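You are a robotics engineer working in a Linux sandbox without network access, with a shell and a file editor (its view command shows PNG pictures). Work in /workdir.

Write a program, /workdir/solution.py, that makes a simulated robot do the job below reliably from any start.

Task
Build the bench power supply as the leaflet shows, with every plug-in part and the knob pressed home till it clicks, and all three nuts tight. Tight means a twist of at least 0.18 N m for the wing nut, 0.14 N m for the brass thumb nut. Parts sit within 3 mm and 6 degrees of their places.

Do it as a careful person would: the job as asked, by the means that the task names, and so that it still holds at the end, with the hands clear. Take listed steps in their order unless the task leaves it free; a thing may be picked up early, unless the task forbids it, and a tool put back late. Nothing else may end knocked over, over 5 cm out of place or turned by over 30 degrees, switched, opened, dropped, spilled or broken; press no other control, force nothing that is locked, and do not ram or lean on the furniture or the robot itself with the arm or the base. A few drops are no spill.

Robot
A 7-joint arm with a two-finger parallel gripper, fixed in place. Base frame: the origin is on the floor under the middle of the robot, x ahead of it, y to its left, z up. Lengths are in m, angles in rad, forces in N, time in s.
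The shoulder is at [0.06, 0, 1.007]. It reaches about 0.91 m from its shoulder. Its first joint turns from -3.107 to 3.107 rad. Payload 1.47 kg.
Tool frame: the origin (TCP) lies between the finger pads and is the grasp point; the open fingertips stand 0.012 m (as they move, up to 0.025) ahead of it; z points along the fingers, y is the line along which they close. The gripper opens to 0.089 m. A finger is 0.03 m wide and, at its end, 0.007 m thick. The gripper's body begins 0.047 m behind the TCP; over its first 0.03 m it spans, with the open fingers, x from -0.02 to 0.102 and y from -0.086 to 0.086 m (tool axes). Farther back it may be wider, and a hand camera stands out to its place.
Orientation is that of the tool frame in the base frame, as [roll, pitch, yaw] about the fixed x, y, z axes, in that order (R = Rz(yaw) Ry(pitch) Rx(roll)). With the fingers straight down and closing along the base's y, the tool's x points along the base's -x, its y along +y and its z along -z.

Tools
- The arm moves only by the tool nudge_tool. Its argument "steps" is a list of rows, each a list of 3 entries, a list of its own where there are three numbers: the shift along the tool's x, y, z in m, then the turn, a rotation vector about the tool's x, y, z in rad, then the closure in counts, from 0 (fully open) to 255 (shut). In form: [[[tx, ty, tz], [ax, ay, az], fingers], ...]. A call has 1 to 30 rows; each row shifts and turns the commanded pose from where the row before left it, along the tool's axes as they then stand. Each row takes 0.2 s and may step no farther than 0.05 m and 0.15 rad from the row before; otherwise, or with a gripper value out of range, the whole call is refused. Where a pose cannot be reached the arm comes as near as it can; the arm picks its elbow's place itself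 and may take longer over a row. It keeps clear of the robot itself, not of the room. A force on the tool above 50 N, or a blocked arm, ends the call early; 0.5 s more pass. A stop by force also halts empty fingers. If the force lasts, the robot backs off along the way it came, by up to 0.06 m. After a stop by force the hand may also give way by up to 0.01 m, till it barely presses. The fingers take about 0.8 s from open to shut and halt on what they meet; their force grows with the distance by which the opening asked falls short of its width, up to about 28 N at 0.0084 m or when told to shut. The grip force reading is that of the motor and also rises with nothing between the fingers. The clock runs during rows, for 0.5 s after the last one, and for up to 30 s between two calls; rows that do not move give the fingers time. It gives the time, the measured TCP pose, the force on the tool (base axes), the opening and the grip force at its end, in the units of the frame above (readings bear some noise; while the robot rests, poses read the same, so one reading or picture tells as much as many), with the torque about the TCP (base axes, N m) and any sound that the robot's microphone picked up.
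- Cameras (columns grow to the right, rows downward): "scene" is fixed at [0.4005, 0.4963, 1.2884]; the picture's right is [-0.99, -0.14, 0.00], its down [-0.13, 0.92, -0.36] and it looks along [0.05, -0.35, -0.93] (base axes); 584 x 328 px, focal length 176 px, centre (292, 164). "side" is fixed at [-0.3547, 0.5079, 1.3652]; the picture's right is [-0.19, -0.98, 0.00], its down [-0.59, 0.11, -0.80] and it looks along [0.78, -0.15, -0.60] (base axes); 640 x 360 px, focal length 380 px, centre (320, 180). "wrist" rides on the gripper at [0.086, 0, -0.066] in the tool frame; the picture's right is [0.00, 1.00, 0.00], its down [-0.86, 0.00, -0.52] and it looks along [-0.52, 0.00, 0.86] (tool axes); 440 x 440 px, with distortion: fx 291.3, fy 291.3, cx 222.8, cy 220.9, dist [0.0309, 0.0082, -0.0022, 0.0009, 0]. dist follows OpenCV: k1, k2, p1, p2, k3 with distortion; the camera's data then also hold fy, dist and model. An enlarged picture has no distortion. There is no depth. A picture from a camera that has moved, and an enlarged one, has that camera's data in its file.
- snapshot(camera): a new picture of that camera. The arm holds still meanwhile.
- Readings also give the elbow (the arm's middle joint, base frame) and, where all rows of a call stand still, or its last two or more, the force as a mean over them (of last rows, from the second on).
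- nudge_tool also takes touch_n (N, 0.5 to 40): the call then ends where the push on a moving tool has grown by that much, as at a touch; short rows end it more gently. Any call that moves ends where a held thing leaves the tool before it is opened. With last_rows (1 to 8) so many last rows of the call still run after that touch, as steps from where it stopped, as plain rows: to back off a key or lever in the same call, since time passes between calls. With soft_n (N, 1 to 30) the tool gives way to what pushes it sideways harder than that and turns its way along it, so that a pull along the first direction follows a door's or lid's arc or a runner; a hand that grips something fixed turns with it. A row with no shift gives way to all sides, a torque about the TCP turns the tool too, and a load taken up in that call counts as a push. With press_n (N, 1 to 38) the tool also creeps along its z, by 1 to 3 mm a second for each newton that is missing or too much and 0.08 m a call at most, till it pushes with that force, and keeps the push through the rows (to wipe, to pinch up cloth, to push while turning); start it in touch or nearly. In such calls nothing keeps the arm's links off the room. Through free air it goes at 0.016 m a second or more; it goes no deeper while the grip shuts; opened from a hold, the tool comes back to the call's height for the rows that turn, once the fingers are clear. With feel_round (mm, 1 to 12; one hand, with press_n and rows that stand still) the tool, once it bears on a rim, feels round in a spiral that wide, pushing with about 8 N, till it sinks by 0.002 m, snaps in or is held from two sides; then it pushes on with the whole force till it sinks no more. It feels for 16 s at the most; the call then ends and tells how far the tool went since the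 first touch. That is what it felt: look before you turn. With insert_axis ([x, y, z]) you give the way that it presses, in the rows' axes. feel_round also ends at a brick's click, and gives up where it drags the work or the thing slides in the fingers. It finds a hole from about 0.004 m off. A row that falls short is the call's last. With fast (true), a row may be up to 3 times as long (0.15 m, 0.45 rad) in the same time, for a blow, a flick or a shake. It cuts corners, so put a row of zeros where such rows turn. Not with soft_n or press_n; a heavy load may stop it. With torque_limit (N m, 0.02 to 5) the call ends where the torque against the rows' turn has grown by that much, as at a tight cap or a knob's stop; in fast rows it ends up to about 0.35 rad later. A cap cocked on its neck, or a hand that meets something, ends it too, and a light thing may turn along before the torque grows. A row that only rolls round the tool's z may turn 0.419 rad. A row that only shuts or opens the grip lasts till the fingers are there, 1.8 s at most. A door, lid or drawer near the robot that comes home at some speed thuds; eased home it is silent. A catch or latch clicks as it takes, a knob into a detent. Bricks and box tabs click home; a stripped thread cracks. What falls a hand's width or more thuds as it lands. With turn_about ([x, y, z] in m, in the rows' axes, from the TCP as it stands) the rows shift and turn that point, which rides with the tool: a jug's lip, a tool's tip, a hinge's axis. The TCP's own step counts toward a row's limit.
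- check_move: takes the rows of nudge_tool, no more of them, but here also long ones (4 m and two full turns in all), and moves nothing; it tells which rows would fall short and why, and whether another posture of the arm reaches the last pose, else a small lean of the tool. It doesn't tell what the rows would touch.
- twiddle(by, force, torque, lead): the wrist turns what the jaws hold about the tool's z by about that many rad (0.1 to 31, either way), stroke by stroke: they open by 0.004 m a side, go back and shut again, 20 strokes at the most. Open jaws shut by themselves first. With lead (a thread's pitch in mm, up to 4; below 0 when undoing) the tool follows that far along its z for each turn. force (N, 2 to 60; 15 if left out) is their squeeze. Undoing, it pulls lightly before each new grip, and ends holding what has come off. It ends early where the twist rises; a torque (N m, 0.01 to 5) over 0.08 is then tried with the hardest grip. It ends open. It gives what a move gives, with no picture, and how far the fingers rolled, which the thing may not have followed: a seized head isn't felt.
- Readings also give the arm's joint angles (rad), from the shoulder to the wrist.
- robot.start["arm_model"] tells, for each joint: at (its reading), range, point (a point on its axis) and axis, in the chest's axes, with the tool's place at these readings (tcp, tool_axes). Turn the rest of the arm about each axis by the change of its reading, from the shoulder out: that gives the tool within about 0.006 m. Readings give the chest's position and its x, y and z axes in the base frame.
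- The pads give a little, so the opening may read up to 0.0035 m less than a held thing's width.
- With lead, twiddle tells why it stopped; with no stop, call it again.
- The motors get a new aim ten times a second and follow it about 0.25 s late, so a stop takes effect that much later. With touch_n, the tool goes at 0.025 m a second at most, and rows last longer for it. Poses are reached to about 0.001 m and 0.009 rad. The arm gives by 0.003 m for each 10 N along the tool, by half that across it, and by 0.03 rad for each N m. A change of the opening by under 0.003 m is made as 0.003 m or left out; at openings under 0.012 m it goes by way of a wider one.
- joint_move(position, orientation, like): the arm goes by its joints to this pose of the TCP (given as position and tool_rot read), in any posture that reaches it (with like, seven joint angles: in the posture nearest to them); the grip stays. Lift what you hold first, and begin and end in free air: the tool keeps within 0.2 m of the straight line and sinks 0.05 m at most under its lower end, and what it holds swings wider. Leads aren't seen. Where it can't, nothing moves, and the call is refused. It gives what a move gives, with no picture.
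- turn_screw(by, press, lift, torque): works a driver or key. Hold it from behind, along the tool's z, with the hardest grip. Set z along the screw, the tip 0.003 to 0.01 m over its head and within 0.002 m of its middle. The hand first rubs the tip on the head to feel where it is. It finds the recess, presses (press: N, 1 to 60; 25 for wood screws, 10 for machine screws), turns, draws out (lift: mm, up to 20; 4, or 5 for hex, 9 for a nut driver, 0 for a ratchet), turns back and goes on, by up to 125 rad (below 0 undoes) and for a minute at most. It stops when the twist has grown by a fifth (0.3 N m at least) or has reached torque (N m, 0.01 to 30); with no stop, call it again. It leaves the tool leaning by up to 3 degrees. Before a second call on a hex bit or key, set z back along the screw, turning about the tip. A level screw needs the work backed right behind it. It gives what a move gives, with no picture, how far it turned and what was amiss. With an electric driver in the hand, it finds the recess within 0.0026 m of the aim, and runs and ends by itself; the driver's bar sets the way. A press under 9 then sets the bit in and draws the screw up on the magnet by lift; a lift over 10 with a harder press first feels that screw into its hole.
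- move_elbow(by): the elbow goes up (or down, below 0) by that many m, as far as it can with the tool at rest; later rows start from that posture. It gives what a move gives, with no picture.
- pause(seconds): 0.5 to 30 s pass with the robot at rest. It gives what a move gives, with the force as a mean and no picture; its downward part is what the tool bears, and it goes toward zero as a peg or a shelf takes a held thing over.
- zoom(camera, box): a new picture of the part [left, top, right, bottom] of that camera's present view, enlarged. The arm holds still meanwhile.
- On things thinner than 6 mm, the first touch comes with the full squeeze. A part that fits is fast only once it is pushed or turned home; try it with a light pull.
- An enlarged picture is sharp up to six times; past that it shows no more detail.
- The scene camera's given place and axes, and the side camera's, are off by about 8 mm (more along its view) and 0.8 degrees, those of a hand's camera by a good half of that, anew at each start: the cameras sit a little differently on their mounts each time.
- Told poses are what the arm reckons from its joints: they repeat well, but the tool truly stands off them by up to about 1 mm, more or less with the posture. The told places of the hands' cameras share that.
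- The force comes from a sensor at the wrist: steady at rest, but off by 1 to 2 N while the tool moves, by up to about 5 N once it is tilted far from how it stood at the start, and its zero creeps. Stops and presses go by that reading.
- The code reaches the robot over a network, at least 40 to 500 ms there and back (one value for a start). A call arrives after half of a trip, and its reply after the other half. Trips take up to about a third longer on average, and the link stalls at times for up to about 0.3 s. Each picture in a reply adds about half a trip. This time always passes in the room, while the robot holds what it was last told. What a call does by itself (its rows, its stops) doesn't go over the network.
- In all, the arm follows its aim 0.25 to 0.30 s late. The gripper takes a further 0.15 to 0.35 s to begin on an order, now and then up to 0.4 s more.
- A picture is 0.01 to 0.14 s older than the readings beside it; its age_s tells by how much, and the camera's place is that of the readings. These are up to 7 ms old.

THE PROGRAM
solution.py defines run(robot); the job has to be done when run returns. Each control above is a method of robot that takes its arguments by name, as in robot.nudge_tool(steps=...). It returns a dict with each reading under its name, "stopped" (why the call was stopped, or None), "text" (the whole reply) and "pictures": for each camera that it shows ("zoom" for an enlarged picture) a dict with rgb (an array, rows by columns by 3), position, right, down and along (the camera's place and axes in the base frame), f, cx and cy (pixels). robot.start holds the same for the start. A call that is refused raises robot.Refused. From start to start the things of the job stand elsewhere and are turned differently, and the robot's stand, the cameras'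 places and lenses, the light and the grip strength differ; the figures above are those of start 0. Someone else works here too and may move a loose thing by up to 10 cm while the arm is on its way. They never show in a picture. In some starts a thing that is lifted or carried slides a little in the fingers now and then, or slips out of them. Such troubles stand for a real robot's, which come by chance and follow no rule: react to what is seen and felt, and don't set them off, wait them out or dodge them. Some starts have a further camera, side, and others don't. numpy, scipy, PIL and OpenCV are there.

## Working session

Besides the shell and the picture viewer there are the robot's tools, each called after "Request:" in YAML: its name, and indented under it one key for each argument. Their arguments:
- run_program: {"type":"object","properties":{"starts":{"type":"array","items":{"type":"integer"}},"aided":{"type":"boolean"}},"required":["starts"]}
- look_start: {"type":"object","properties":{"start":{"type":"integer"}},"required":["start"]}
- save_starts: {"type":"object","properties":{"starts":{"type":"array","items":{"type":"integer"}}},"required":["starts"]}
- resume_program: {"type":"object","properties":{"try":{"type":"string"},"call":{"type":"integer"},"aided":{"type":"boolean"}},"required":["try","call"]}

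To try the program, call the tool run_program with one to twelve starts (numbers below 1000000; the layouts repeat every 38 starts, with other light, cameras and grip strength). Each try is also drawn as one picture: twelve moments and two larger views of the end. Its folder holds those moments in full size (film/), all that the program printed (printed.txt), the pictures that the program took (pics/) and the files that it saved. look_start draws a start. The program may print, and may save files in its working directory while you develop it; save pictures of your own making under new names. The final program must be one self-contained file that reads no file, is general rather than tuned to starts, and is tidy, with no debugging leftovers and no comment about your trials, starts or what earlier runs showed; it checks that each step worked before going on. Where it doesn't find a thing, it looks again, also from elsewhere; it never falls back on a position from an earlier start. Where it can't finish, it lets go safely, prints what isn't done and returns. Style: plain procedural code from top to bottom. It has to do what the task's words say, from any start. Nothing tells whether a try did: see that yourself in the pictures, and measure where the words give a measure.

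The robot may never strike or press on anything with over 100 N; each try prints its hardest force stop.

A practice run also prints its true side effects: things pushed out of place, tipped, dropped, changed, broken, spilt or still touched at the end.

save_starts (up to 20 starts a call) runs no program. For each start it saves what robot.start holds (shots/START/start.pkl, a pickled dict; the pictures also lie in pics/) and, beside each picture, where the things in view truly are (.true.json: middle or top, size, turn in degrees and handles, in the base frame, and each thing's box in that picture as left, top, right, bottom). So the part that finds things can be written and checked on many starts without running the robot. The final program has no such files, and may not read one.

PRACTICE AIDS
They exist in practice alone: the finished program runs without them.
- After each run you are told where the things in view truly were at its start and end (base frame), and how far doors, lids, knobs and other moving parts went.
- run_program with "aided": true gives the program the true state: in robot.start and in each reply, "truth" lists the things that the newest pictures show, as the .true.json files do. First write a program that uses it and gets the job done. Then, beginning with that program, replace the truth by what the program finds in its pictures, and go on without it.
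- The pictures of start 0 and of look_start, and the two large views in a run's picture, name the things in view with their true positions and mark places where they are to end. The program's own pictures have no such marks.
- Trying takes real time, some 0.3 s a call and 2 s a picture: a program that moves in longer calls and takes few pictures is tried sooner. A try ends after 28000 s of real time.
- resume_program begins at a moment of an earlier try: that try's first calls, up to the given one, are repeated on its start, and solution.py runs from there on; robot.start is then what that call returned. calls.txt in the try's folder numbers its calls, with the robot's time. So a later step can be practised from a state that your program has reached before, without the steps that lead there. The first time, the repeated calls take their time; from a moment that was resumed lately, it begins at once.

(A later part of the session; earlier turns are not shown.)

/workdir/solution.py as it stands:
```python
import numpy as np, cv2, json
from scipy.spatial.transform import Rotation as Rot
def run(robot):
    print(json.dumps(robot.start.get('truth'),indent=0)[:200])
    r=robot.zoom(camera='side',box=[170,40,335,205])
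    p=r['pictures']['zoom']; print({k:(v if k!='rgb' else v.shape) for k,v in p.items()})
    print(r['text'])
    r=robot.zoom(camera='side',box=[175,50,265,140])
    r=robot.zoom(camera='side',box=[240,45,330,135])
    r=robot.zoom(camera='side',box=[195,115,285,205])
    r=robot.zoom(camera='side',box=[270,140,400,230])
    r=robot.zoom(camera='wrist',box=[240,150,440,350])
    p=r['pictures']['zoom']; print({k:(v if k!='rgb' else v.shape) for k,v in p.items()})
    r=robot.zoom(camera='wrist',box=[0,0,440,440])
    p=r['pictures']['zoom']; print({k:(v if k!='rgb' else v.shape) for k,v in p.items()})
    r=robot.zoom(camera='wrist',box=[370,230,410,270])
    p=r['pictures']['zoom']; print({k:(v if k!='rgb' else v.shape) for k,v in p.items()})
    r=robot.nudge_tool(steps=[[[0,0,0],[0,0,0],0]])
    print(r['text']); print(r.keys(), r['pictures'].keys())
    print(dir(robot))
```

View /workdir/runs/003_start0/film.png

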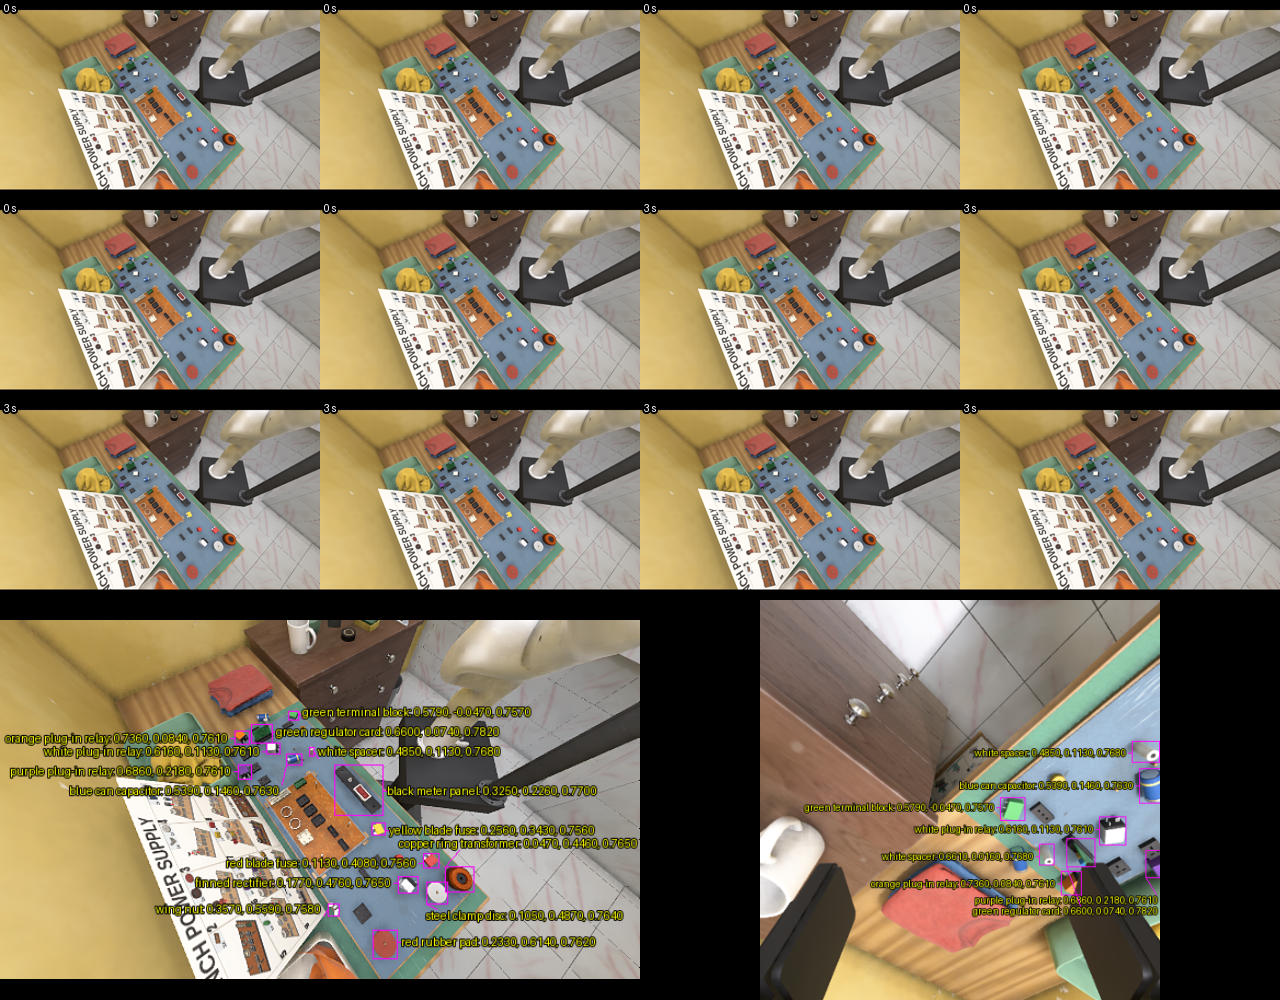

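```bash
cd /workdir && cat > tmp/tile.py <<'E'
import sys,cv2,numpy as np
# usage: tile.py out ncols scale files...
out=sys.argv[1]; n=int(sys.argv[2]); sc=float(sys.argv[3]); fs=sys.argv[4:]
ims=[cv2.imread(f) for f in fs]
ims=[cv2.resize(i,None,fx=sc,fy=sc,interpolation=cv2.INTER_CUBIC if sc>1 else cv2.INTER_AREA) for i in ims]
h=max(i.shape[0] for i in ims); w=max(i.shape[1] for i in ims)
o=np.zeros((h*((len(ims)+n-1)//n),w*n,3),np.uint8)
for k,(i,f) in enumerate(zip(ims,fs)):
    i=i.copy(); cv2.putText(i,f.split('/')[-1][:-4],(3,12),0,0.4,(0,255,255),1)
    o[k//n*h:k//n*h+i.shape[0],k%n*w:k%n*w+i.shape[1]]=i
cv2.imwrite(out,o)
E
python3 tmp/tile.py tmp/t.png 2 1.4 runs/003_start0/pics/00[1-8]_zoom.png
```

```text
(no output)
```

View /workdir/tmp/t.png

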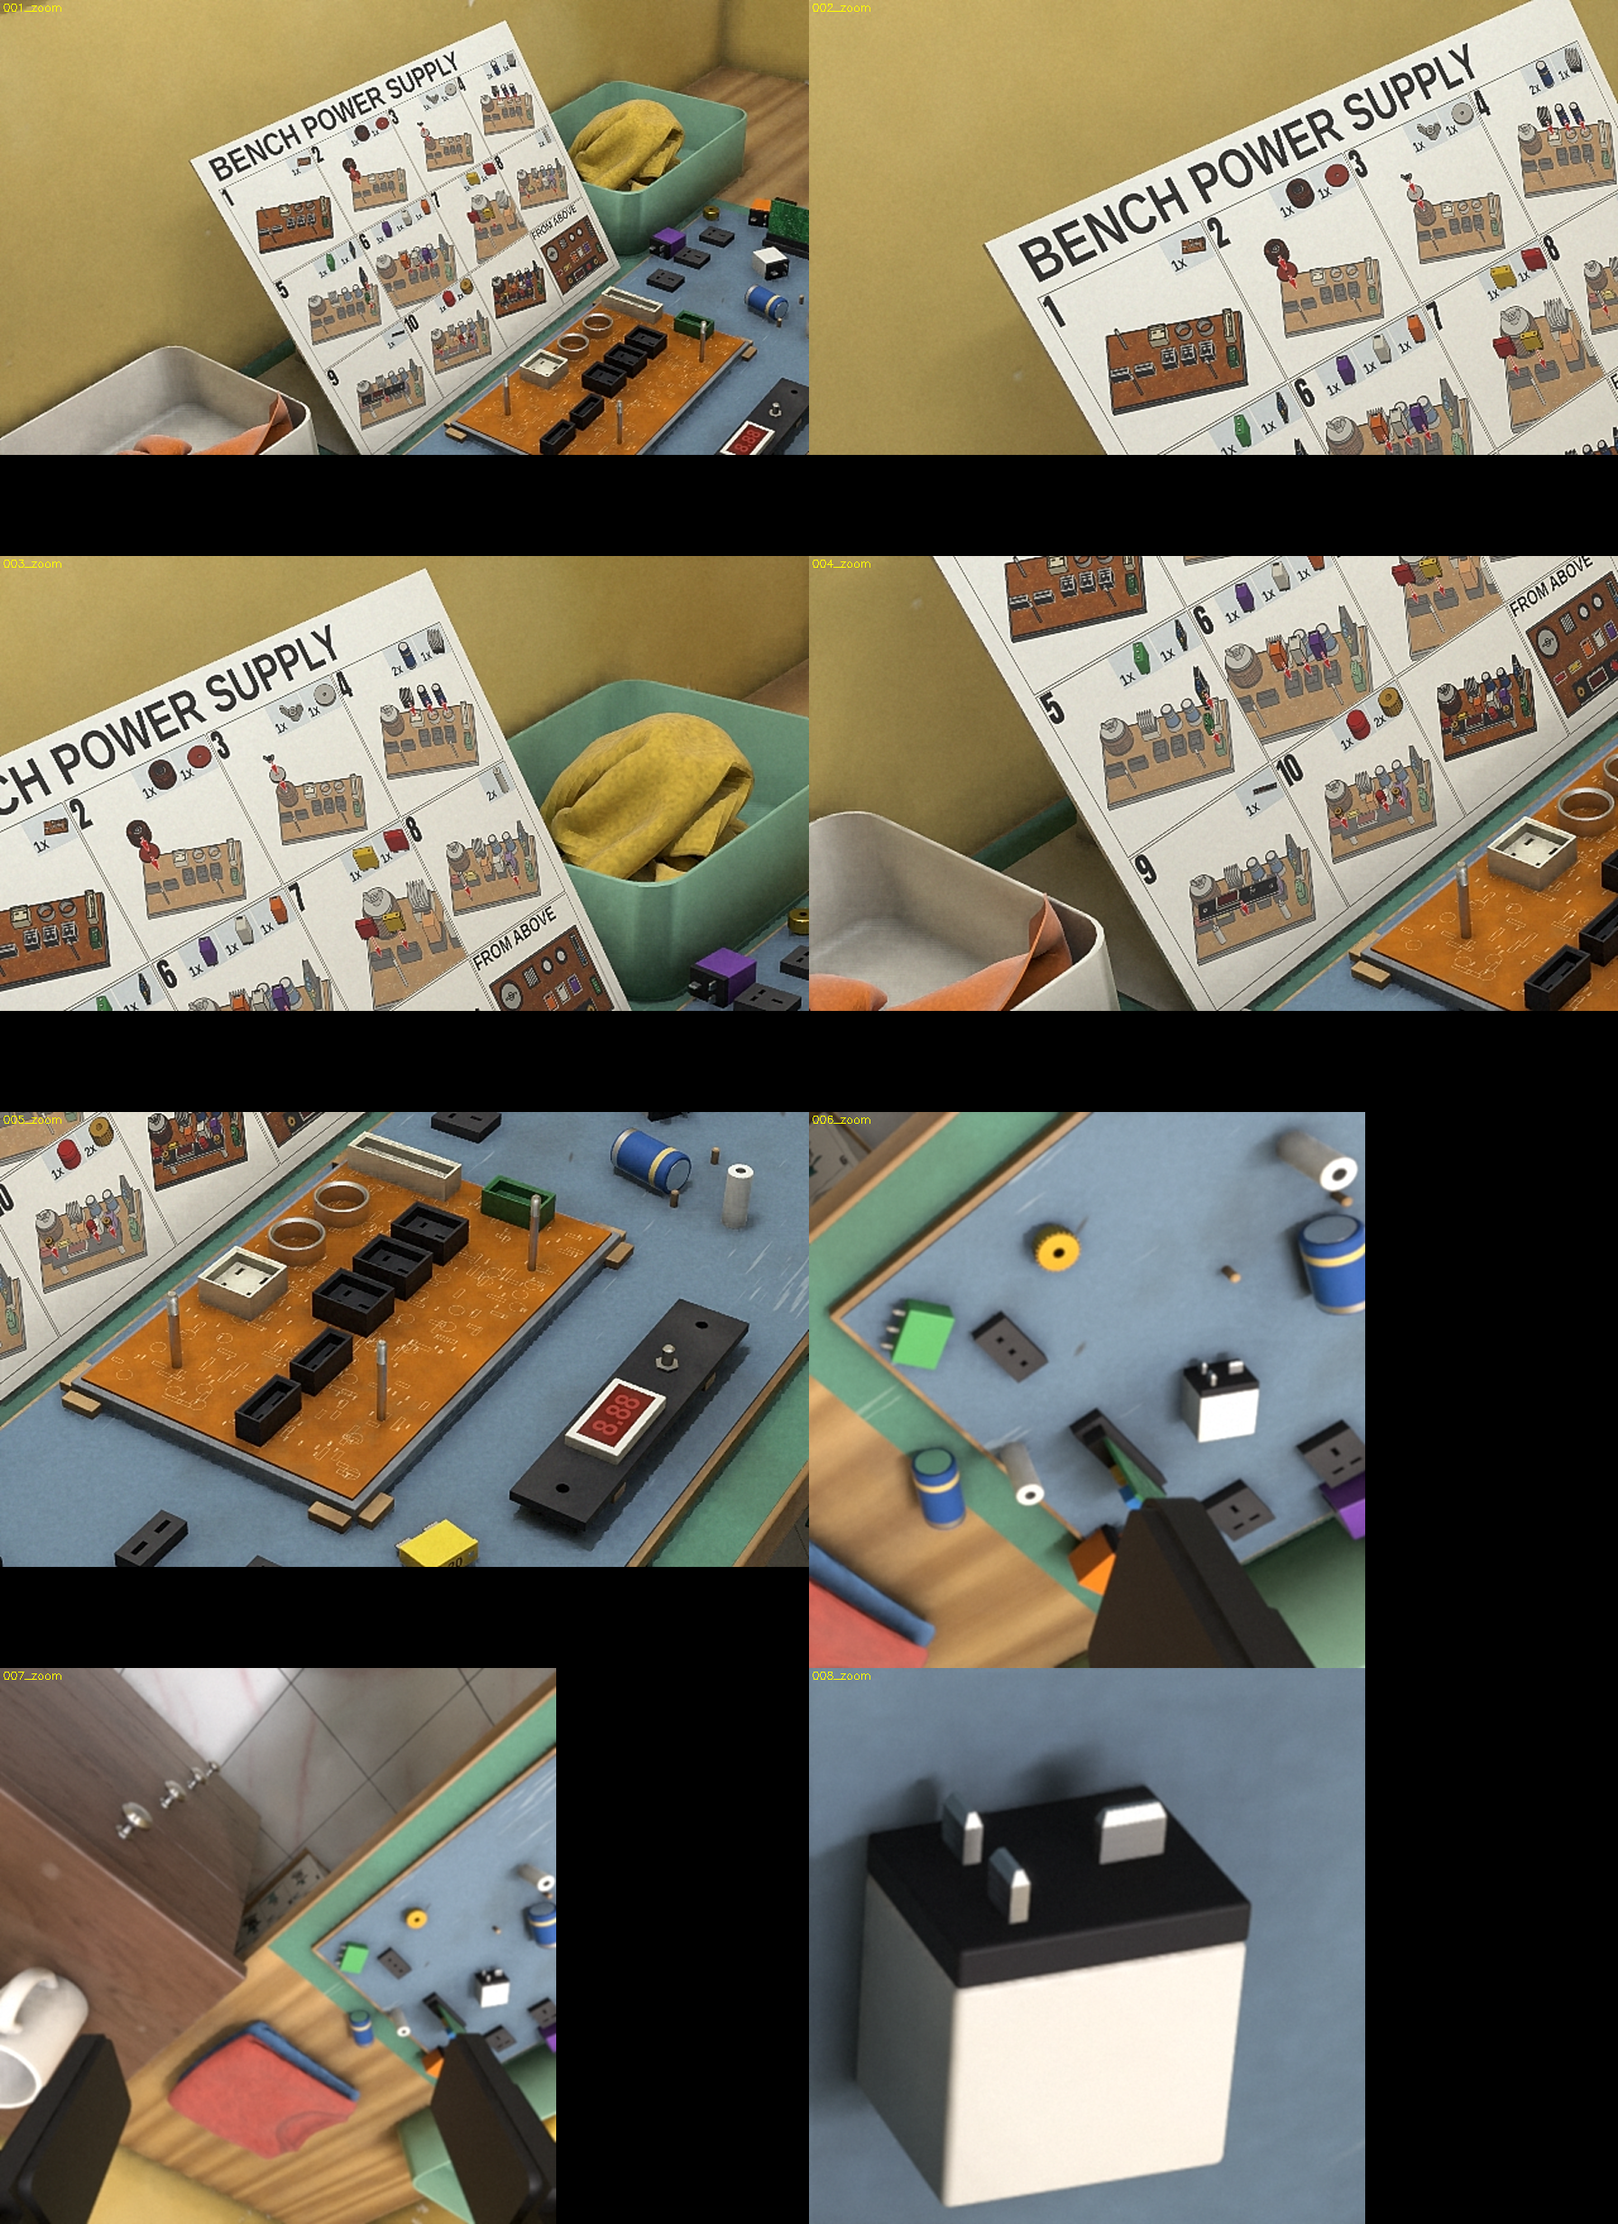

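```bash
cd /workdir && cat > tmp/lib0.py <<'E'
import numpy as np, cv2, json, pickle
from scipy.spatial.transform import Rotation as Rot
class S: pass
def pose(r):
    return np.array(r['position'],float), Rot.from_euler('xyz',r['tool_rot']).as_matrix()
def rows_to(p0,R0,p1,R1,g,lin=0.04,ang=0.12):
    rv=Rot.from_matrix(R0.T@R1).as_rotvec()
    n=int(max(1,np.ceil(np.linalg.norm(p1-p0)/lin),np.ceil(np.linalg.norm(rv)/ang)))
    rows=[];R=R0
    for i in range(n):
        rows.append([(R.T@(p1-p0)/n).tolist(),(rv/n).tolist(),int(g)])
        R=R@Rot.from_rotvec(rv/n).as_matrix()
    return rows
def move(robot,p,R,g=0,lin=0.04,ang=0.12,**kw):
    p0,R0=pose(S.r)
    rows=rows_to(p0,R0,np.array(p,float),R,g,lin,ang)
    for i in range(0,len(rows),30):
        S.r=robot.nudge_tool(steps=rows[i:i+30],**kw)
        if S.r['stopped']: print('stopped',S.r['stopped']);break
    p1,R1=pose(S.r)
    print('err',np.round((p1-p)*1000,1),np.round(Rot.from_matrix(R1@R.T).as_rotvec(),3),S.r['joint angles'])
    return S.r
def down(yaw,tilt=0):
    # fingers down; yaw = heading of tool -x ; tilt>0 leans the fingers towards that heading
    return Rot.from_euler('z',yaw).as_matrix()@Rot.from_euler('y',-tilt).as_matrix()@np.diag([-1.,1,-1])
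CAM=np.array([0.086,0,-0.066]); ALONG=np.array([-0.5166,0,0.8562])
def look(robot,pt,R,d):
    return move(robot,np.array(pt)-R@(CAM+ALONG*d),R)
def proj(pic,pt):
    v=np.array(pt)-pic['position']
    return np.array([pic['cx']+pic['f']*v@pic['right']/(v@pic['along']),pic['cy']+pic['f']*v@pic['down']/(v@pic['along'])])
E
cat tmp/lib0.py > solution.py; cat >> solution.py <<'E'
def run(robot):
    S.r=robot.start
    a=np.radians(45)
    X=np.array([np.cos(a-np.pi/2),np.sin(a-np.pi/2),0]);Y=np.array([np.cos(a),np.sin(a),0]);Z=np.array([0,0,1.])
    P=np.array([0.325,0.226,0.75])
    move(robot,P+0.05*Y+0.3*Z,down(a))
    move(robot,P+0.06*Y+0.26*Z,down(a,0.35))
    r=robot.snapshot(camera='wrist')
    print(r['text'])
    for j in range(3):
        for i in range(3):
            robot.zoom(camera='wrist',box=[70+i*100,60+j*90,170+i*100,160+j*90])
    look(robot,P+0.13*Y,down(a,-0.45),0.27)
    r=robot.snapshot(camera='wrist')
    for j in range(2):
        for i in range(3):
            robot.zoom(camera='wrist',box=[70+i*100,120+j*100,170+i*100,220+j*100])
E
```

```text
(no output)
```

Request:
run_program:
  starts: [0]

```text
start 0: the program ran to its end; ended at 12 s after 20 calls; force stops 0; side effects: none; picture: runs/004_start0/film.png
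truly, at the start (base frame, m): red rubber pad middle [0.233, 0.614, 0.762], turned -45.0 degrees; copper ring transformer middle [0.047, 0.446, 0.765], turned -44.0 degrees; steel clamp disc middle [0.105, 0.487, 0.764], turned -45.0 degrees; white spacer middle [0.485, 0.113, 0.768], turned -17.0 degrees; white spacer middle [0.661, 0.016, 0.768], turned -67.0 degrees; black meter panel middle [0.325, 0.226, 0.77], turned -45.0 degrees; wing nut middle [0.357, 0.559, 0.758], turned 138.0 degrees; orange plug-in relay middle [0.736, 0.084, 0.761], turned -34.0 degrees; white plug-in relay middle [0.616, 0.113, 0.761], turned 14.0 degrees; purple plug-in relay middle [0.686, 0.218, 0.761], turned -50.0 degrees; red blade fuse middle [0.113, 0.408, 0.756], turned -137.0 degrees; yellow blade fuse middle [0.256, 0.343, 0.756], turned -62.0 degrees; finned rectifier middle [0.177, 0.476, 0.765], turned -177.0 degrees; green regulator card middle [0.66, 0.074, 0.782], turned -45.0 degrees; green terminal block middle [0.579, -0.047, 0.757], turned -95.0 degrees; blue can capacitor middle [0.539, 0.146, 0.763], turned 84.0 degrees
truly, at the end (base frame, m): red rubber pad middle [0.233, 0.614, 0.762], turned -45.0 degrees; copper ring transformer middle [0.047, 0.446, 0.765], turned -44.0 degrees; steel clamp disc middle [0.105, 0.487, 0.764], turned -45.0 degrees; white spacer middle [0.485, 0.113, 0.768], turned -17.0 degrees; white spacer middle [0.661, 0.016, 0.768], turned -67.0 degrees; black meter panel middle [0.325, 0.226, 0.77], turned -45.0 degrees; wing nut middle [0.357, 0.559, 0.758], turned 138.0 degrees; orange plug-in relay middle [0.736, 0.084, 0.761], turned -34.0 degrees; white plug-in relay middle [0.616, 0.113, 0.761], turned 14.0 degrees; purple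 plug-in relay middle [0.686, 0.218, 0.761], turned -50.0 degrees; red blade fuse middle [0.113, 0.408, 0.756], turned -137.0 degrees; yellow blade fuse middle [0.256, 0.343, 0.756], turned -62.0 degrees; finned rectifier middle [0.177, 0.476, 0.765], turned -177.0 degrees; green regulator card middle [0.66, 0.074, 0.782], turned -45.0 degrees; green terminal block middle [0.579, -0.047, 0.757], turned -95.0 degrees; blue can capacitor middle [0.539, 0.146, 0.763], turned 84.0 degrees
err [ 0.3 -0.3 -0.6] [-0.002  0.003  0.   ] [-1.159, -1.314, 0.929, 1.972, 1.031, 2.023, 2.155]
err [-0.1  0.6  0.5] [-0.     0.001  0.   ] [-1.047, -1.597, 0.871, 2.358, 1.391, 1.904, 2.107]
taken
err [0.4 0.5 0.2] [-0.002  0.    -0.   ] [-1.632, -1.415, 1.316, 1.311, 1.159, 2.204, 2.375]
```

```bash
cd /workdir && ls runs/004_start0/pics | grep png | tr '\n' ' '; cat > tmp/mosaic.py <<'E'
import sys,cv2,json,numpy as np
# merge zooms taken from one place into one picture: mosaic.py out rot files
out=sys.argv[1]; rot=int(sys.argv[2]); fs=sys.argv[3:]
J=[json.load(open(f[:-4]+'.json')) for f in fs]; f0=np.mean([j['f'] for j in J])
ex=[((0-j['cx'])/j['f']*f0,(0-j['cy'])/j['f']*f0,(440-j['cx'])/j['f']*f0,(440-j['cy'])/j['f']*f0) for j in J]
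ex=np.array(ex); x0,y0=ex[:,0].min(),ex[:,1].min(); W,H=int(ex[:,2].max()-x0),int(ex[:,3].max()-y0)
o=np.zeros((H,W,3),np.uint8)
for f,j,e in zip(fs,J,ex):
    s=f0/j['f']; M=np.array([[s,0,e[0]-x0],[0,s,e[1]-y0]])
    cv2.warpAffine(cv2.imread(f),M,(W,H),dst=o,flags=cv2.INTER_CUBIC,borderMode=cv2.BORDER_TRANSPARENT)
if rot: o=o[::-1,::-1]
cv2.imwrite(out,o)
E
P=runs/004_start0/pics; python3 tmp/mosaic.py tmp/t.png 1 $(ls $P/*zoom.png | head -9); python3 tmp/mosaic.py tmp/t2.png 1 $(ls $P/*zoom.png | tail -6)
```

```text
000_scene.png 000_side.png 000_wrist.png 004_wrist.png 005_zoom.png 006_zoom.png 007_zoom.png 008_zoom.png 009_zoom.png 010_zoom.png 011_zoom.png 012_zoom.png 013_zoom.png 015_wrist.png 016_zoom.png 017_zoom.png 019_zoom.png 020_zoom.png 021_zoom.png 022_zoom.png 
```

View /workdir/tmp/t.png

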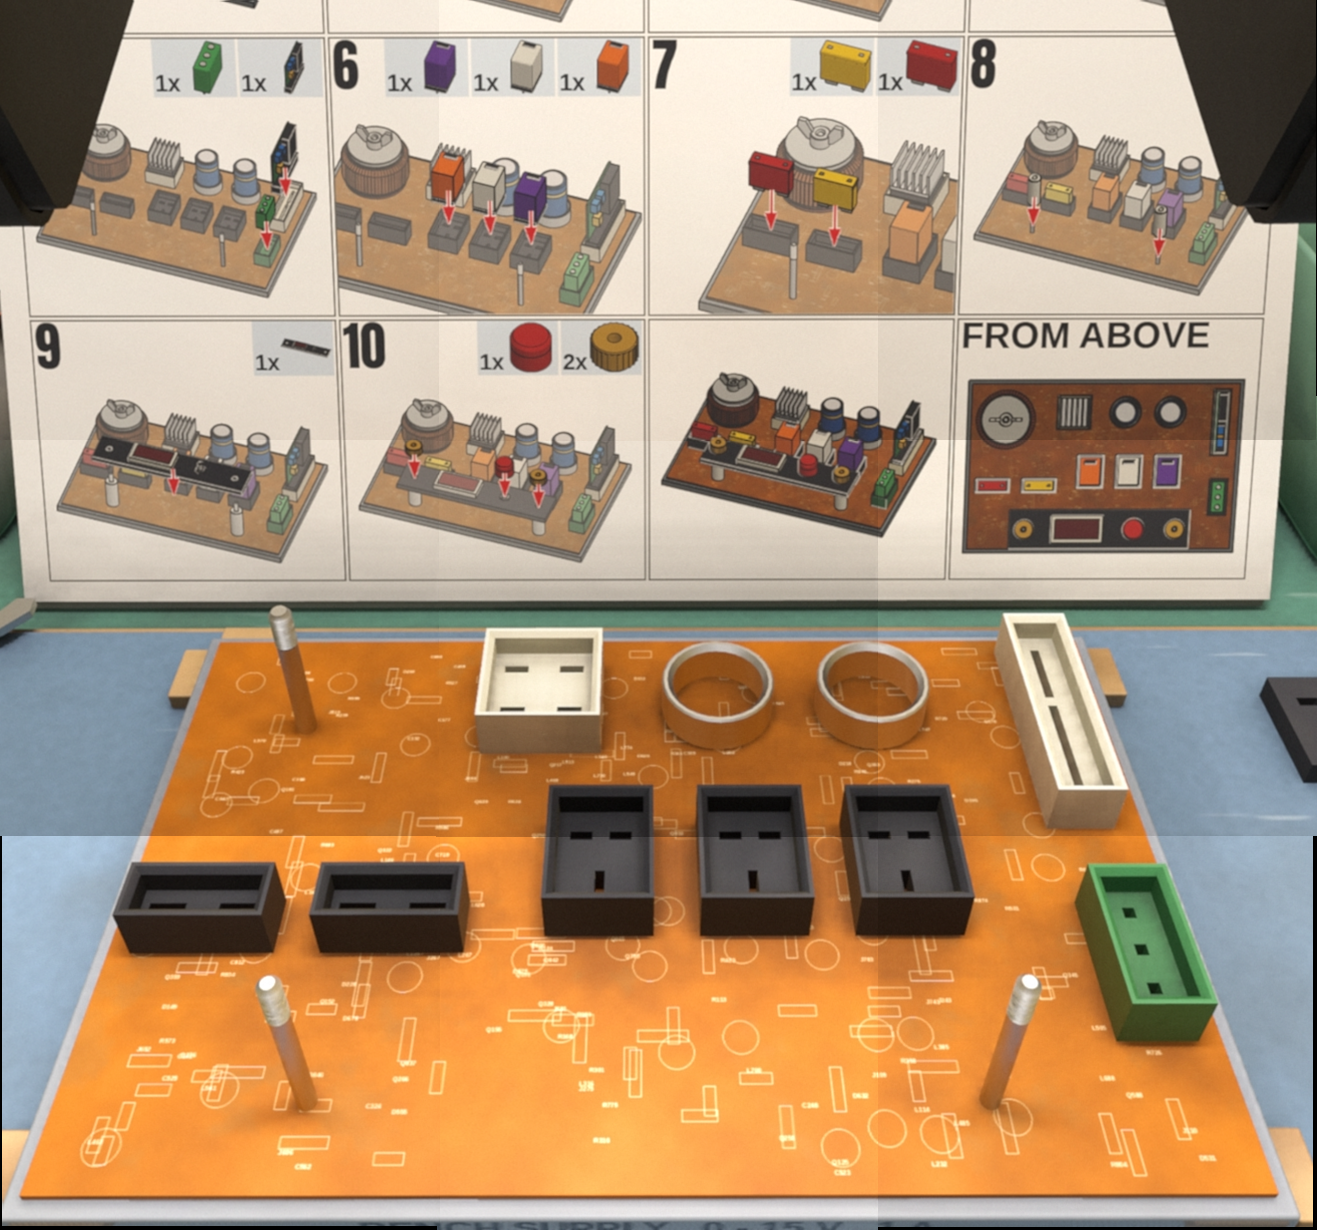

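View /workdir/tmp/t2.png

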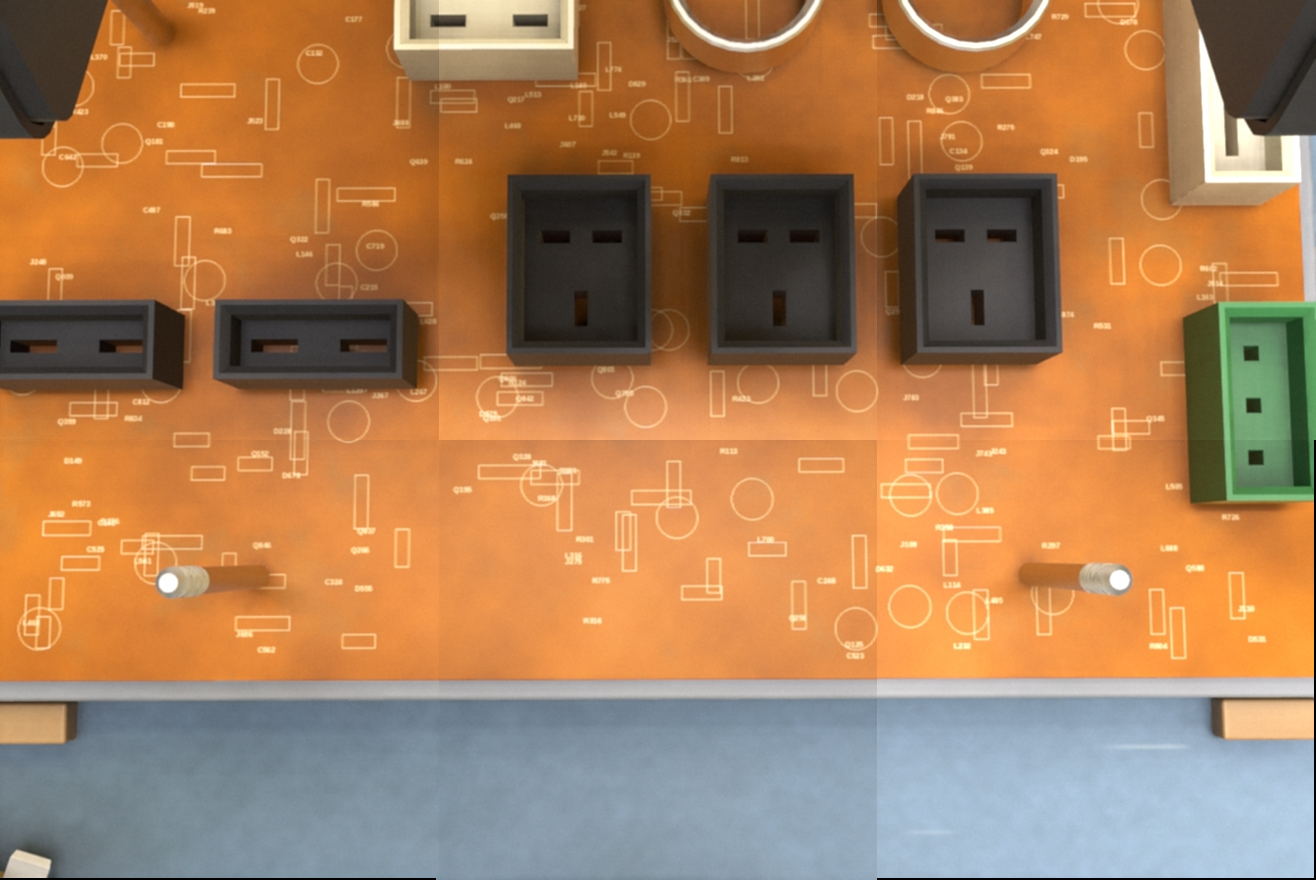

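```bash
cd /workdir && cat > tmp/tab.py <<'E'
import json,glob,numpy as np,collections
D=collections.defaultdict(list)
for s in range(20):
    T={}
    for f in glob.glob(f'shots/{s}/pics/*.true.json'):
        for t in json.load(open(f))['things']: T[(t['name'],tuple(t['centre']))]=t
    pn=[t for t in T.values() if 'panel' in t['name']][0]
    a=np.radians(pn['yaw']); X=np.array([np.cos(a),np.sin(a)]);Y=np.array([-np.sin(a),np.cos(a)])
    o=np.array(pn['centre'][:2])
    print(s,len(T),'panel',pn['centre'],pn['yaw'],'robot at',np.round([(np.array([.06,0])-o)@X,(np.array([.06,0])-o)@Y],3))
    for t in T.values():
        c=np.array(t['centre'][:2])-o
        D[t['name']].append((s,round(c@X*1000),round(c@Y*1000),round(t['centre'][2]*1000),round((t['yaw']-pn['yaw']+180)%360-180),t['tilt'],tuple(t['size'])))
for k,v in D.items():
    print(k,len(v),set(x[6] for x in v)); print('   ',' '.join('%d:(%d,%d,%d,%d,%d)'%x[:6] for x in v[:14]))
E
python3 tmp/tab.py
```

```text
0 16 panel [0.325, 0.226, 0.77] -45.0 robot at [-0.028 -0.347]
1 16 panel [0.254, 0.296, 0.77] -45.0 robot at [ 0.072 -0.346]
2 16 panel [0.289, 0.332, 0.77] -45.0 robot at [ 0.073 -0.397]
3 16 panel [0.36, 0.261, 0.77] -45.0 robot at [-0.028 -0.397]
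4 16 panel [0.339, -0.07, 0.77] -90.0 robot at [-0.07  -0.279]
5 16 panel [0.325, 0.296, 0.77] -45.0 robot at [ 0.022 -0.397]
6 16 panel [0.289, -0.02, 0.77] -90.0 robot at [-0.02  -0.229]
7 16 panel [0.339, -0.07, 0.77] -90.0 robot at [-0.07  -0.279]
8 16 panel [0.431, 0.261, 0.77] -45.0 robot at [-0.078 -0.447]
9 16 panel [0.36, 0.332, 0.77] -45.0 robot at [ 0.023 -0.447]
10 16 panel [0.254, 0.367, 0.77] -45.0 robot at [ 0.122 -0.397]
11 16 panel [0.254, 0.296, 0.77] -45.0 robot at [ 0.072 -0.346]
12 16 panel [0.339, -0.02, 0.77] -90.0 robot at [-0.02  -0.279]
13 16 panel [0.339, 0.08, 0.77] -90.0 robot at [ 0.08  -0.279]
14 16 panel [0.254, 0.296, 0.77] -45.0 robot at [ 0.072 -0.346]
15 16 panel [0.395, 0.296, 0.77] -45.0 robot at [-0.028 -0.446]
16 16 panel [0.339, 0.03, 0.77] -90.0 robot at [ 0.03  -0.279]
17 16 panel [0.289, 0.332, 0.77] -45.0 robot at [ 0.073 -0.397]
18 16 panel [0.339, 0.08, 0.77] -90.0 robot at [ 0.08  -0.279]
19 16 panel [0.36, 0.261, 0.77] -45.0 robot at [-0.028 -0.397]
red rubber pad 20 {(0.054, 0.054, 0.003)}
    0:(-339,209,762,0,0) 1:(-340,210,762,0,0) 2:(-340,210,762,0,0) 3:(-340,210,762,0,0) 4:(-340,210,762,0,0) 5:(-340,210,762,0,0) 6:(-340,210,762,0,0) 7:(-340,210,762,0,0) 8:(-340,210,762,0,0) 9:(-340,210,762,0,0) 10:(-340,210,762,0,0) 11:(-340,210,762,0,0) 12:(-340,210,762,0,0) 13:(-340,210,762,0,0)
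copper ring transformer 20 {(0.059, 0.059, 0.028)}
    0:(-352,-41,765,1,0) 1:(-359,134,765,-11,0) 2:(-339,120,765,0,0) 3:(-355,117,765,161,0) 4:(-297,115,765,-25,0) 5:(-406,122,764,-42,22) 6:(-373,122,765,112,0) 7:(-380,115,765,-41,0) 8:(-340,120,765,0,0) 9:(-359,115,765,-72,0) 10:(-397,116,765,-123,0) 11:(-381,135,765,-84,0) 12:(-380,123,765,-3,0) 13:(-407,114,764,168,21)
steel clamp disc 20 {(0.049, 0.049, 0.006)}
    0:(-340,29,764,0,0) 1:(-340,30,764,0,0) 2:(-339,30,764,0,0) 3:(-340,30,764,0,0) 4:(-340,30,764,0,0) 5:(-341,30,764,0,0) 6:(-340,30,764,0,0) 7:(-340,30,764,0,0) 8:(-341,30,764,0,0) 9:(-339,30,764,0,0) 10:(-340,30,764,0,0) 11:(-340,30,764,0,0) 12:(-340,30,764,0,0) 13:(-340,30,764,0,0)
white spacer 40 {(0.014, 0.014, 0.035)}
    0:(193,33,768,28,0) 0:(386,89,768,-22,0) 1:(194,103,768,79,0) 1:(385,137,768,-20,0) 2:(298,-40,768,53,0) 2:(416,54,757,-74,0) 3:(399,235,768,100,0) 3:(348,194,768,-175,0) 4:(278,-43,768,-76,0) 4:(268,113,768,-82,0) 5:(172,-26,768,151,0) 5:(338,71,768,77,0) 6:(360,-63,746,179,90) 6:(232,106,768,12,0)
black meter panel 20 {(0.18, 0.04, 0.018)}
    0:(0,0,770,0,0) 1:(0,0,770,0,0) 2:(0,0,770,0,0) 3:(0,0,770,0,0) 4:(0,0,770,0,0) 5:(0,0,770,0,0) 6:(0,0,770,0,0) 7:(0,0,770,0,0) 8:(0,0,770,0,0) 9:(0,0,770,0,0) 10:(0,0,770,0,0) 11:(0,0,770,0,0) 12:(0,0,770,0,0) 13:(0,0,770,0,0)
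wing nut 19 {(0.032, 0.014, 0.017)}
    0:(-213,258,758,-177,90) 1:(-214,64,757,-3,90) 2:(-200,127,757,-174,90) 3:(-216,234,757,-11,90) 4:(-265,20,759,0,0) 5:(-195,188,757,127,90) 7:(-289,30,757,126,90) 8:(-123,-17,758,6,90) 9:(-144,48,758,-41,90) 10:(-155,35,757,162,90) 11:(-253,54,757,-87,90) 12:(-149,-6,757,82,90) 13:(-117,31,757,101,90) 14:(-185,250,757,82,90)
orange plug-in relay 20 {(0.021, 0.028, 0.041)}
    0:(391,190,761,11,90) 1:(296,52,761,-12,90) 2:(331,71,761,-93,90) 3:(313,49,761,61,90) 4:(397,182,761,9,90) 5:(414,140,756,9,90) 6:(304,-8,761,-114,90) 7:(434,149,750,11,90) 8:(390,6,761,-118,90) 9:(388,95,761,10,90) 10:(251,121,761,-103,90) 11:(252,107,761,156,90) 12:(245,52,761,-97,90) 13:(414,186,757,0,102)
white plug-in relay 20 {(0.021, 0.028, 0.041)}
    0:(286,126,761,59,90) 1:(433,116,750,-62,90) 2:(288,197,761,79,90) 3:(235,151,761,-128,90) 4:(265,177,761,86,90) 5:(264,68,761,53,90) 6:(234,251,761,-107,90) 7:(315,19,761,-86,90) 8:(255,168,761,-25,90) 9:(418,134,755,-7,90) 10:(419,162,755,-14,90) 11:(386,191,761,13,90) 12:(230,185,761,-137,90) 13:(280,100,761,22,90)
purple plug-in relay 20 {(0.021, 0.028, 0.041)}
    0:(261,250,761,-5,90) 1:(201,54,761,-62,90) 2:(201,252,761,98,90) 3:(321,250,761,179,90) 4:(212,249,761,-3,90) 5:(304,-59,757,-85,112) 6:(187,217,774,-17,0) 7:(208,-24,761,36,90) 8:(199,215,774,0,0) 9:(163,209,761,55,90) 10:(193,49,761,179,90) 11:(382,-62,755,-83,90) 12:(412,243,756,-4,90) 13:(320,-24,761,46,90)
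red blade fuse 20 {(0.029, 0.01, 0.028)}
    0:(-279,-21,756,-92,88) 1:(-273,-17,756,-159,88) 2:(-192,184,756,-53,88) 3:(-268,-1,756,-48,88) 4:(-188,249,756,-80,88) 5:(-232,173,756,93,88) 6:(-297,217,758,-80,97) 7:(-248,91,756,-21,88) 8:(-274,242,756,0,88) 9:(-288,23,756,144,88) 10:(-264,148,756,-25,88) 11:(-231,-2,756,94,88) 12:(-252,65,756,19,88) 13:(-242,86,756,121,88)
yellow blade fuse 20 {(0.029, 0.01, 0.028)}
    0:(-132,34,756,-17,88) 1:(-271,121,756,167,88) 2:(-247,120,756,-76,88) 3:(-252,34,756,-174,88) 4:(-259,254,756,-68,88) 5:(-267,79,756,123,88) 6:(-244,104,756,-147,88) 7:(-195,14,756,-149,88) 8:(-283,82,756,-3,88) 9:(-228,220,756,111,88) 10:(-158,-12,756,-104,88) 11:(-199,70,758,-1,98) 12:(-174,37,756,-75,88) 13:(-209,224,756,28,88)
finned rectifier 20 {(0.028, 0.028, 0.036)}
    0:(-281,72,765,-132,90) 1:(-205,-7,765,90,90) 2:(-216,233,765,125,90) 3:(-271,111,765,74,90) 4:(-181,24,765,72,90) 5:(-240,252,765,94,90) 6:(-155,19,765,104,90) 7:(-226,206,765,72,90) 8:(-218,228,765,78,90) 9:(-182,213,765,75,90) 10:(-214,210,765,83,90) 11:(-212,223,765,111,90) 12:(-241,251,765,100,90) 13:(-207,134,773,145,1)
green regulator card 20 {(0.012, 0.06, 0.058)}
    0:(344,129,782,0,0) 1:(345,130,782,0,0) 2:(345,130,782,0,0) 3:(345,130,782,0,0) 4:(345,130,782,0,0) 5:(344,129,782,0,0) 6:(345,130,782,0,0) 7:(345,130,782,0,0) 8:(345,130,782,0,0) 9:(345,130,782,0,0) 10:(345,130,782,0,0) 11:(345,130,782,0,0) 12:(345,130,782,0,0) 13:(345,130,782,0,0)
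green terminal block 20 {(0.013, 0.031, 0.029)}
    0:(373,-13,757,-50,90) 1:(226,-4,757,72,90) 2:(394,135,757,10,90) 3:(422,176,746,111,90) 4:(433,53,746,159,90) 5:(227,12,757,94,90) 6:(268,113,757,109,90) 7:(412,237,752,0,67) 8:(417,85,746,-88,90) 9:(309,132,757,73,90) 10:(375,197,757,123,90) 11:(322,64,757,73,90) 12:(421,55,746,-148,90) 13:(411,12,750,-4,103)
blue can capacitor 21 {(0.025, 0.025, 0.042)}
    0:(208,95,763,129,90) 1:(399,-20,763,92,89) 2:(209,-33,763,66,90) 3:(241,-37,763,167,91) 4:(176,187,763,112,90) 5:(229,156,764,-71,90) 6:(227,153,764,25,90) 6:(391,3,764,-163,90) 7:(206,31,764,-116,90) 8:(200,139,772,0,0) 9:(168,41,763,85,90) 10:(172,122,764,125,90) 11:(163,46,764,-159,90) 12:(222,124,764,54,90)
```

```bash
cd /workdir && cat >> tmp/lib0.py <<'E'
def arm_setup(st):
    m=st['arm_model']; S.q0=np.array(m['at']); S.rng=np.array(m['range'])
    c=np.array(st['chest position'])
    S.pt=np.array(m['point'])+c; S.ax=np.array(m['axis']); S.ax/=np.linalg.norm(S.ax,axis=1)[:,None]
    S.tcp=np.array(m['tcp'])+c; S.tR=pose(st)[1]
def fk(q):
    Rs=Rot.from_rotvec(S.ax*(q-S.q0)[:,None]).as_matrix()
    R=np.eye(3);t=np.zeros(3);P=[];A=[]
    for i in range(7):
        P.append(R@S.pt[i]+t);A.append(R@S.ax[i])
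        t=t+R@(S.pt[i]-Rs[i]@S.pt[i]);R=R@Rs[i]
    return R@S.tcp+t,R@S.tR,np.array(P),np.array(A)
def ik(p,R,q,it=60):
    q=np.array(q,float)
    for k in range(it):
        pp,RR,P,A=fk(q)
        e=np.r_[p-pp,Rot.from_matrix(R@RR.T).as_rotvec()*0.3]
        J=np.vstack([np.cross(A,pp-P).T,A.T*0.3])
        Ji=J.T@np.linalg.inv(J@J.T+1e-4*np.eye(6))
        pull=np.zeros(7);pull[2]=-0.3*q[2]
        dq=Ji@e+(np.eye(7)-Ji@J)@pull*(k<it-8)
        q=np.clip(q+dq*min(1,0.4/np.abs(dq).max()),S.rng[:,0]+0.03,S.rng[:,1]-0.03)
    return q,np.linalg.norm(e)
def jmove(robot,p,R):
    best=None
    for j7 in (0,2,-2):
        q,e=ik(p,R,[np.arctan2(p[1],p[0]-0.06),-0.2,0,1.6,0,1.5,j7])
        c=e*1000+abs(q[2])+abs(q[4])*0.3+abs(q[6])*0.1
        if best is None or c<best[0]: best=(c,q,e)
    S.r=robot.joint_move(position=list(map(float,p)),orientation=Rot.from_matrix(R).as_euler('xyz').tolist(),like=best[1].tolist())
    print('jmove',np.round(best[1],2),round(best[2],4),S.r['joint angles'],S.r['clock'],S.r['stopped'])
def table(robot):
    pn=[t for t in robot.start['truth'] if 'panel' in t['name']][0]
    S.a=np.radians(pn['yaw']); S.T=Rot.from_euler('z',S.a).as_matrix(); S.o=np.array([*pn['centre'][:2],0.751])
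def W(x,y,z): return S.o+S.T@np.array([x,y,z])
def D(yaw,tilt=0): return down(S.a+np.radians(yaw),np.radians(tilt))
def campose(pt,R,d): return np.array(pt)-R@(CAM+ALONG*d)
def zoom_at(robot,pt,half):
    p,R=pose(S.r); c=p+R@CAM; al=R@ALONG; ri=R[:,1]; dn=np.cross(al,ri); v=np.array(pt)-c
    u=222.8+291.3*(v@ri)/(v@al); w=220.9+291.3*(v@dn)/(v@al); h=291.3*half/(v@al)
    return robot.zoom(camera='wrist',box=[int(u-h),int(w-h),int(u-h)+int(2*h),int(w-h)+int(2*h)])
E
cat tmp/lib0.py > solution.py; cat >> solution.py <<'E'
def run(robot):
    S.r=robot.start; arm_setup(robot.start); table(robot)
    json.dump({'o':S.o.tolist(),'a':S.a},open('frame.json','w'))
    R=D(-90,-20)
    jmove(robot,campose(W(0,0.09,0),R,0.42),R)
    robot.snapshot(camera='wrist')
    for x in (-0.28,0.31):
        look(robot,W(x,0.07,0),R,0.42)
        robot.snapshot(camera='wrist')
        for dx in (-0.085,0.085):
            for dy in (0.02,0.19):
                zoom_at(robot,W(x+dx,dy,0),0.095)
E
```

```text
(no output)
```

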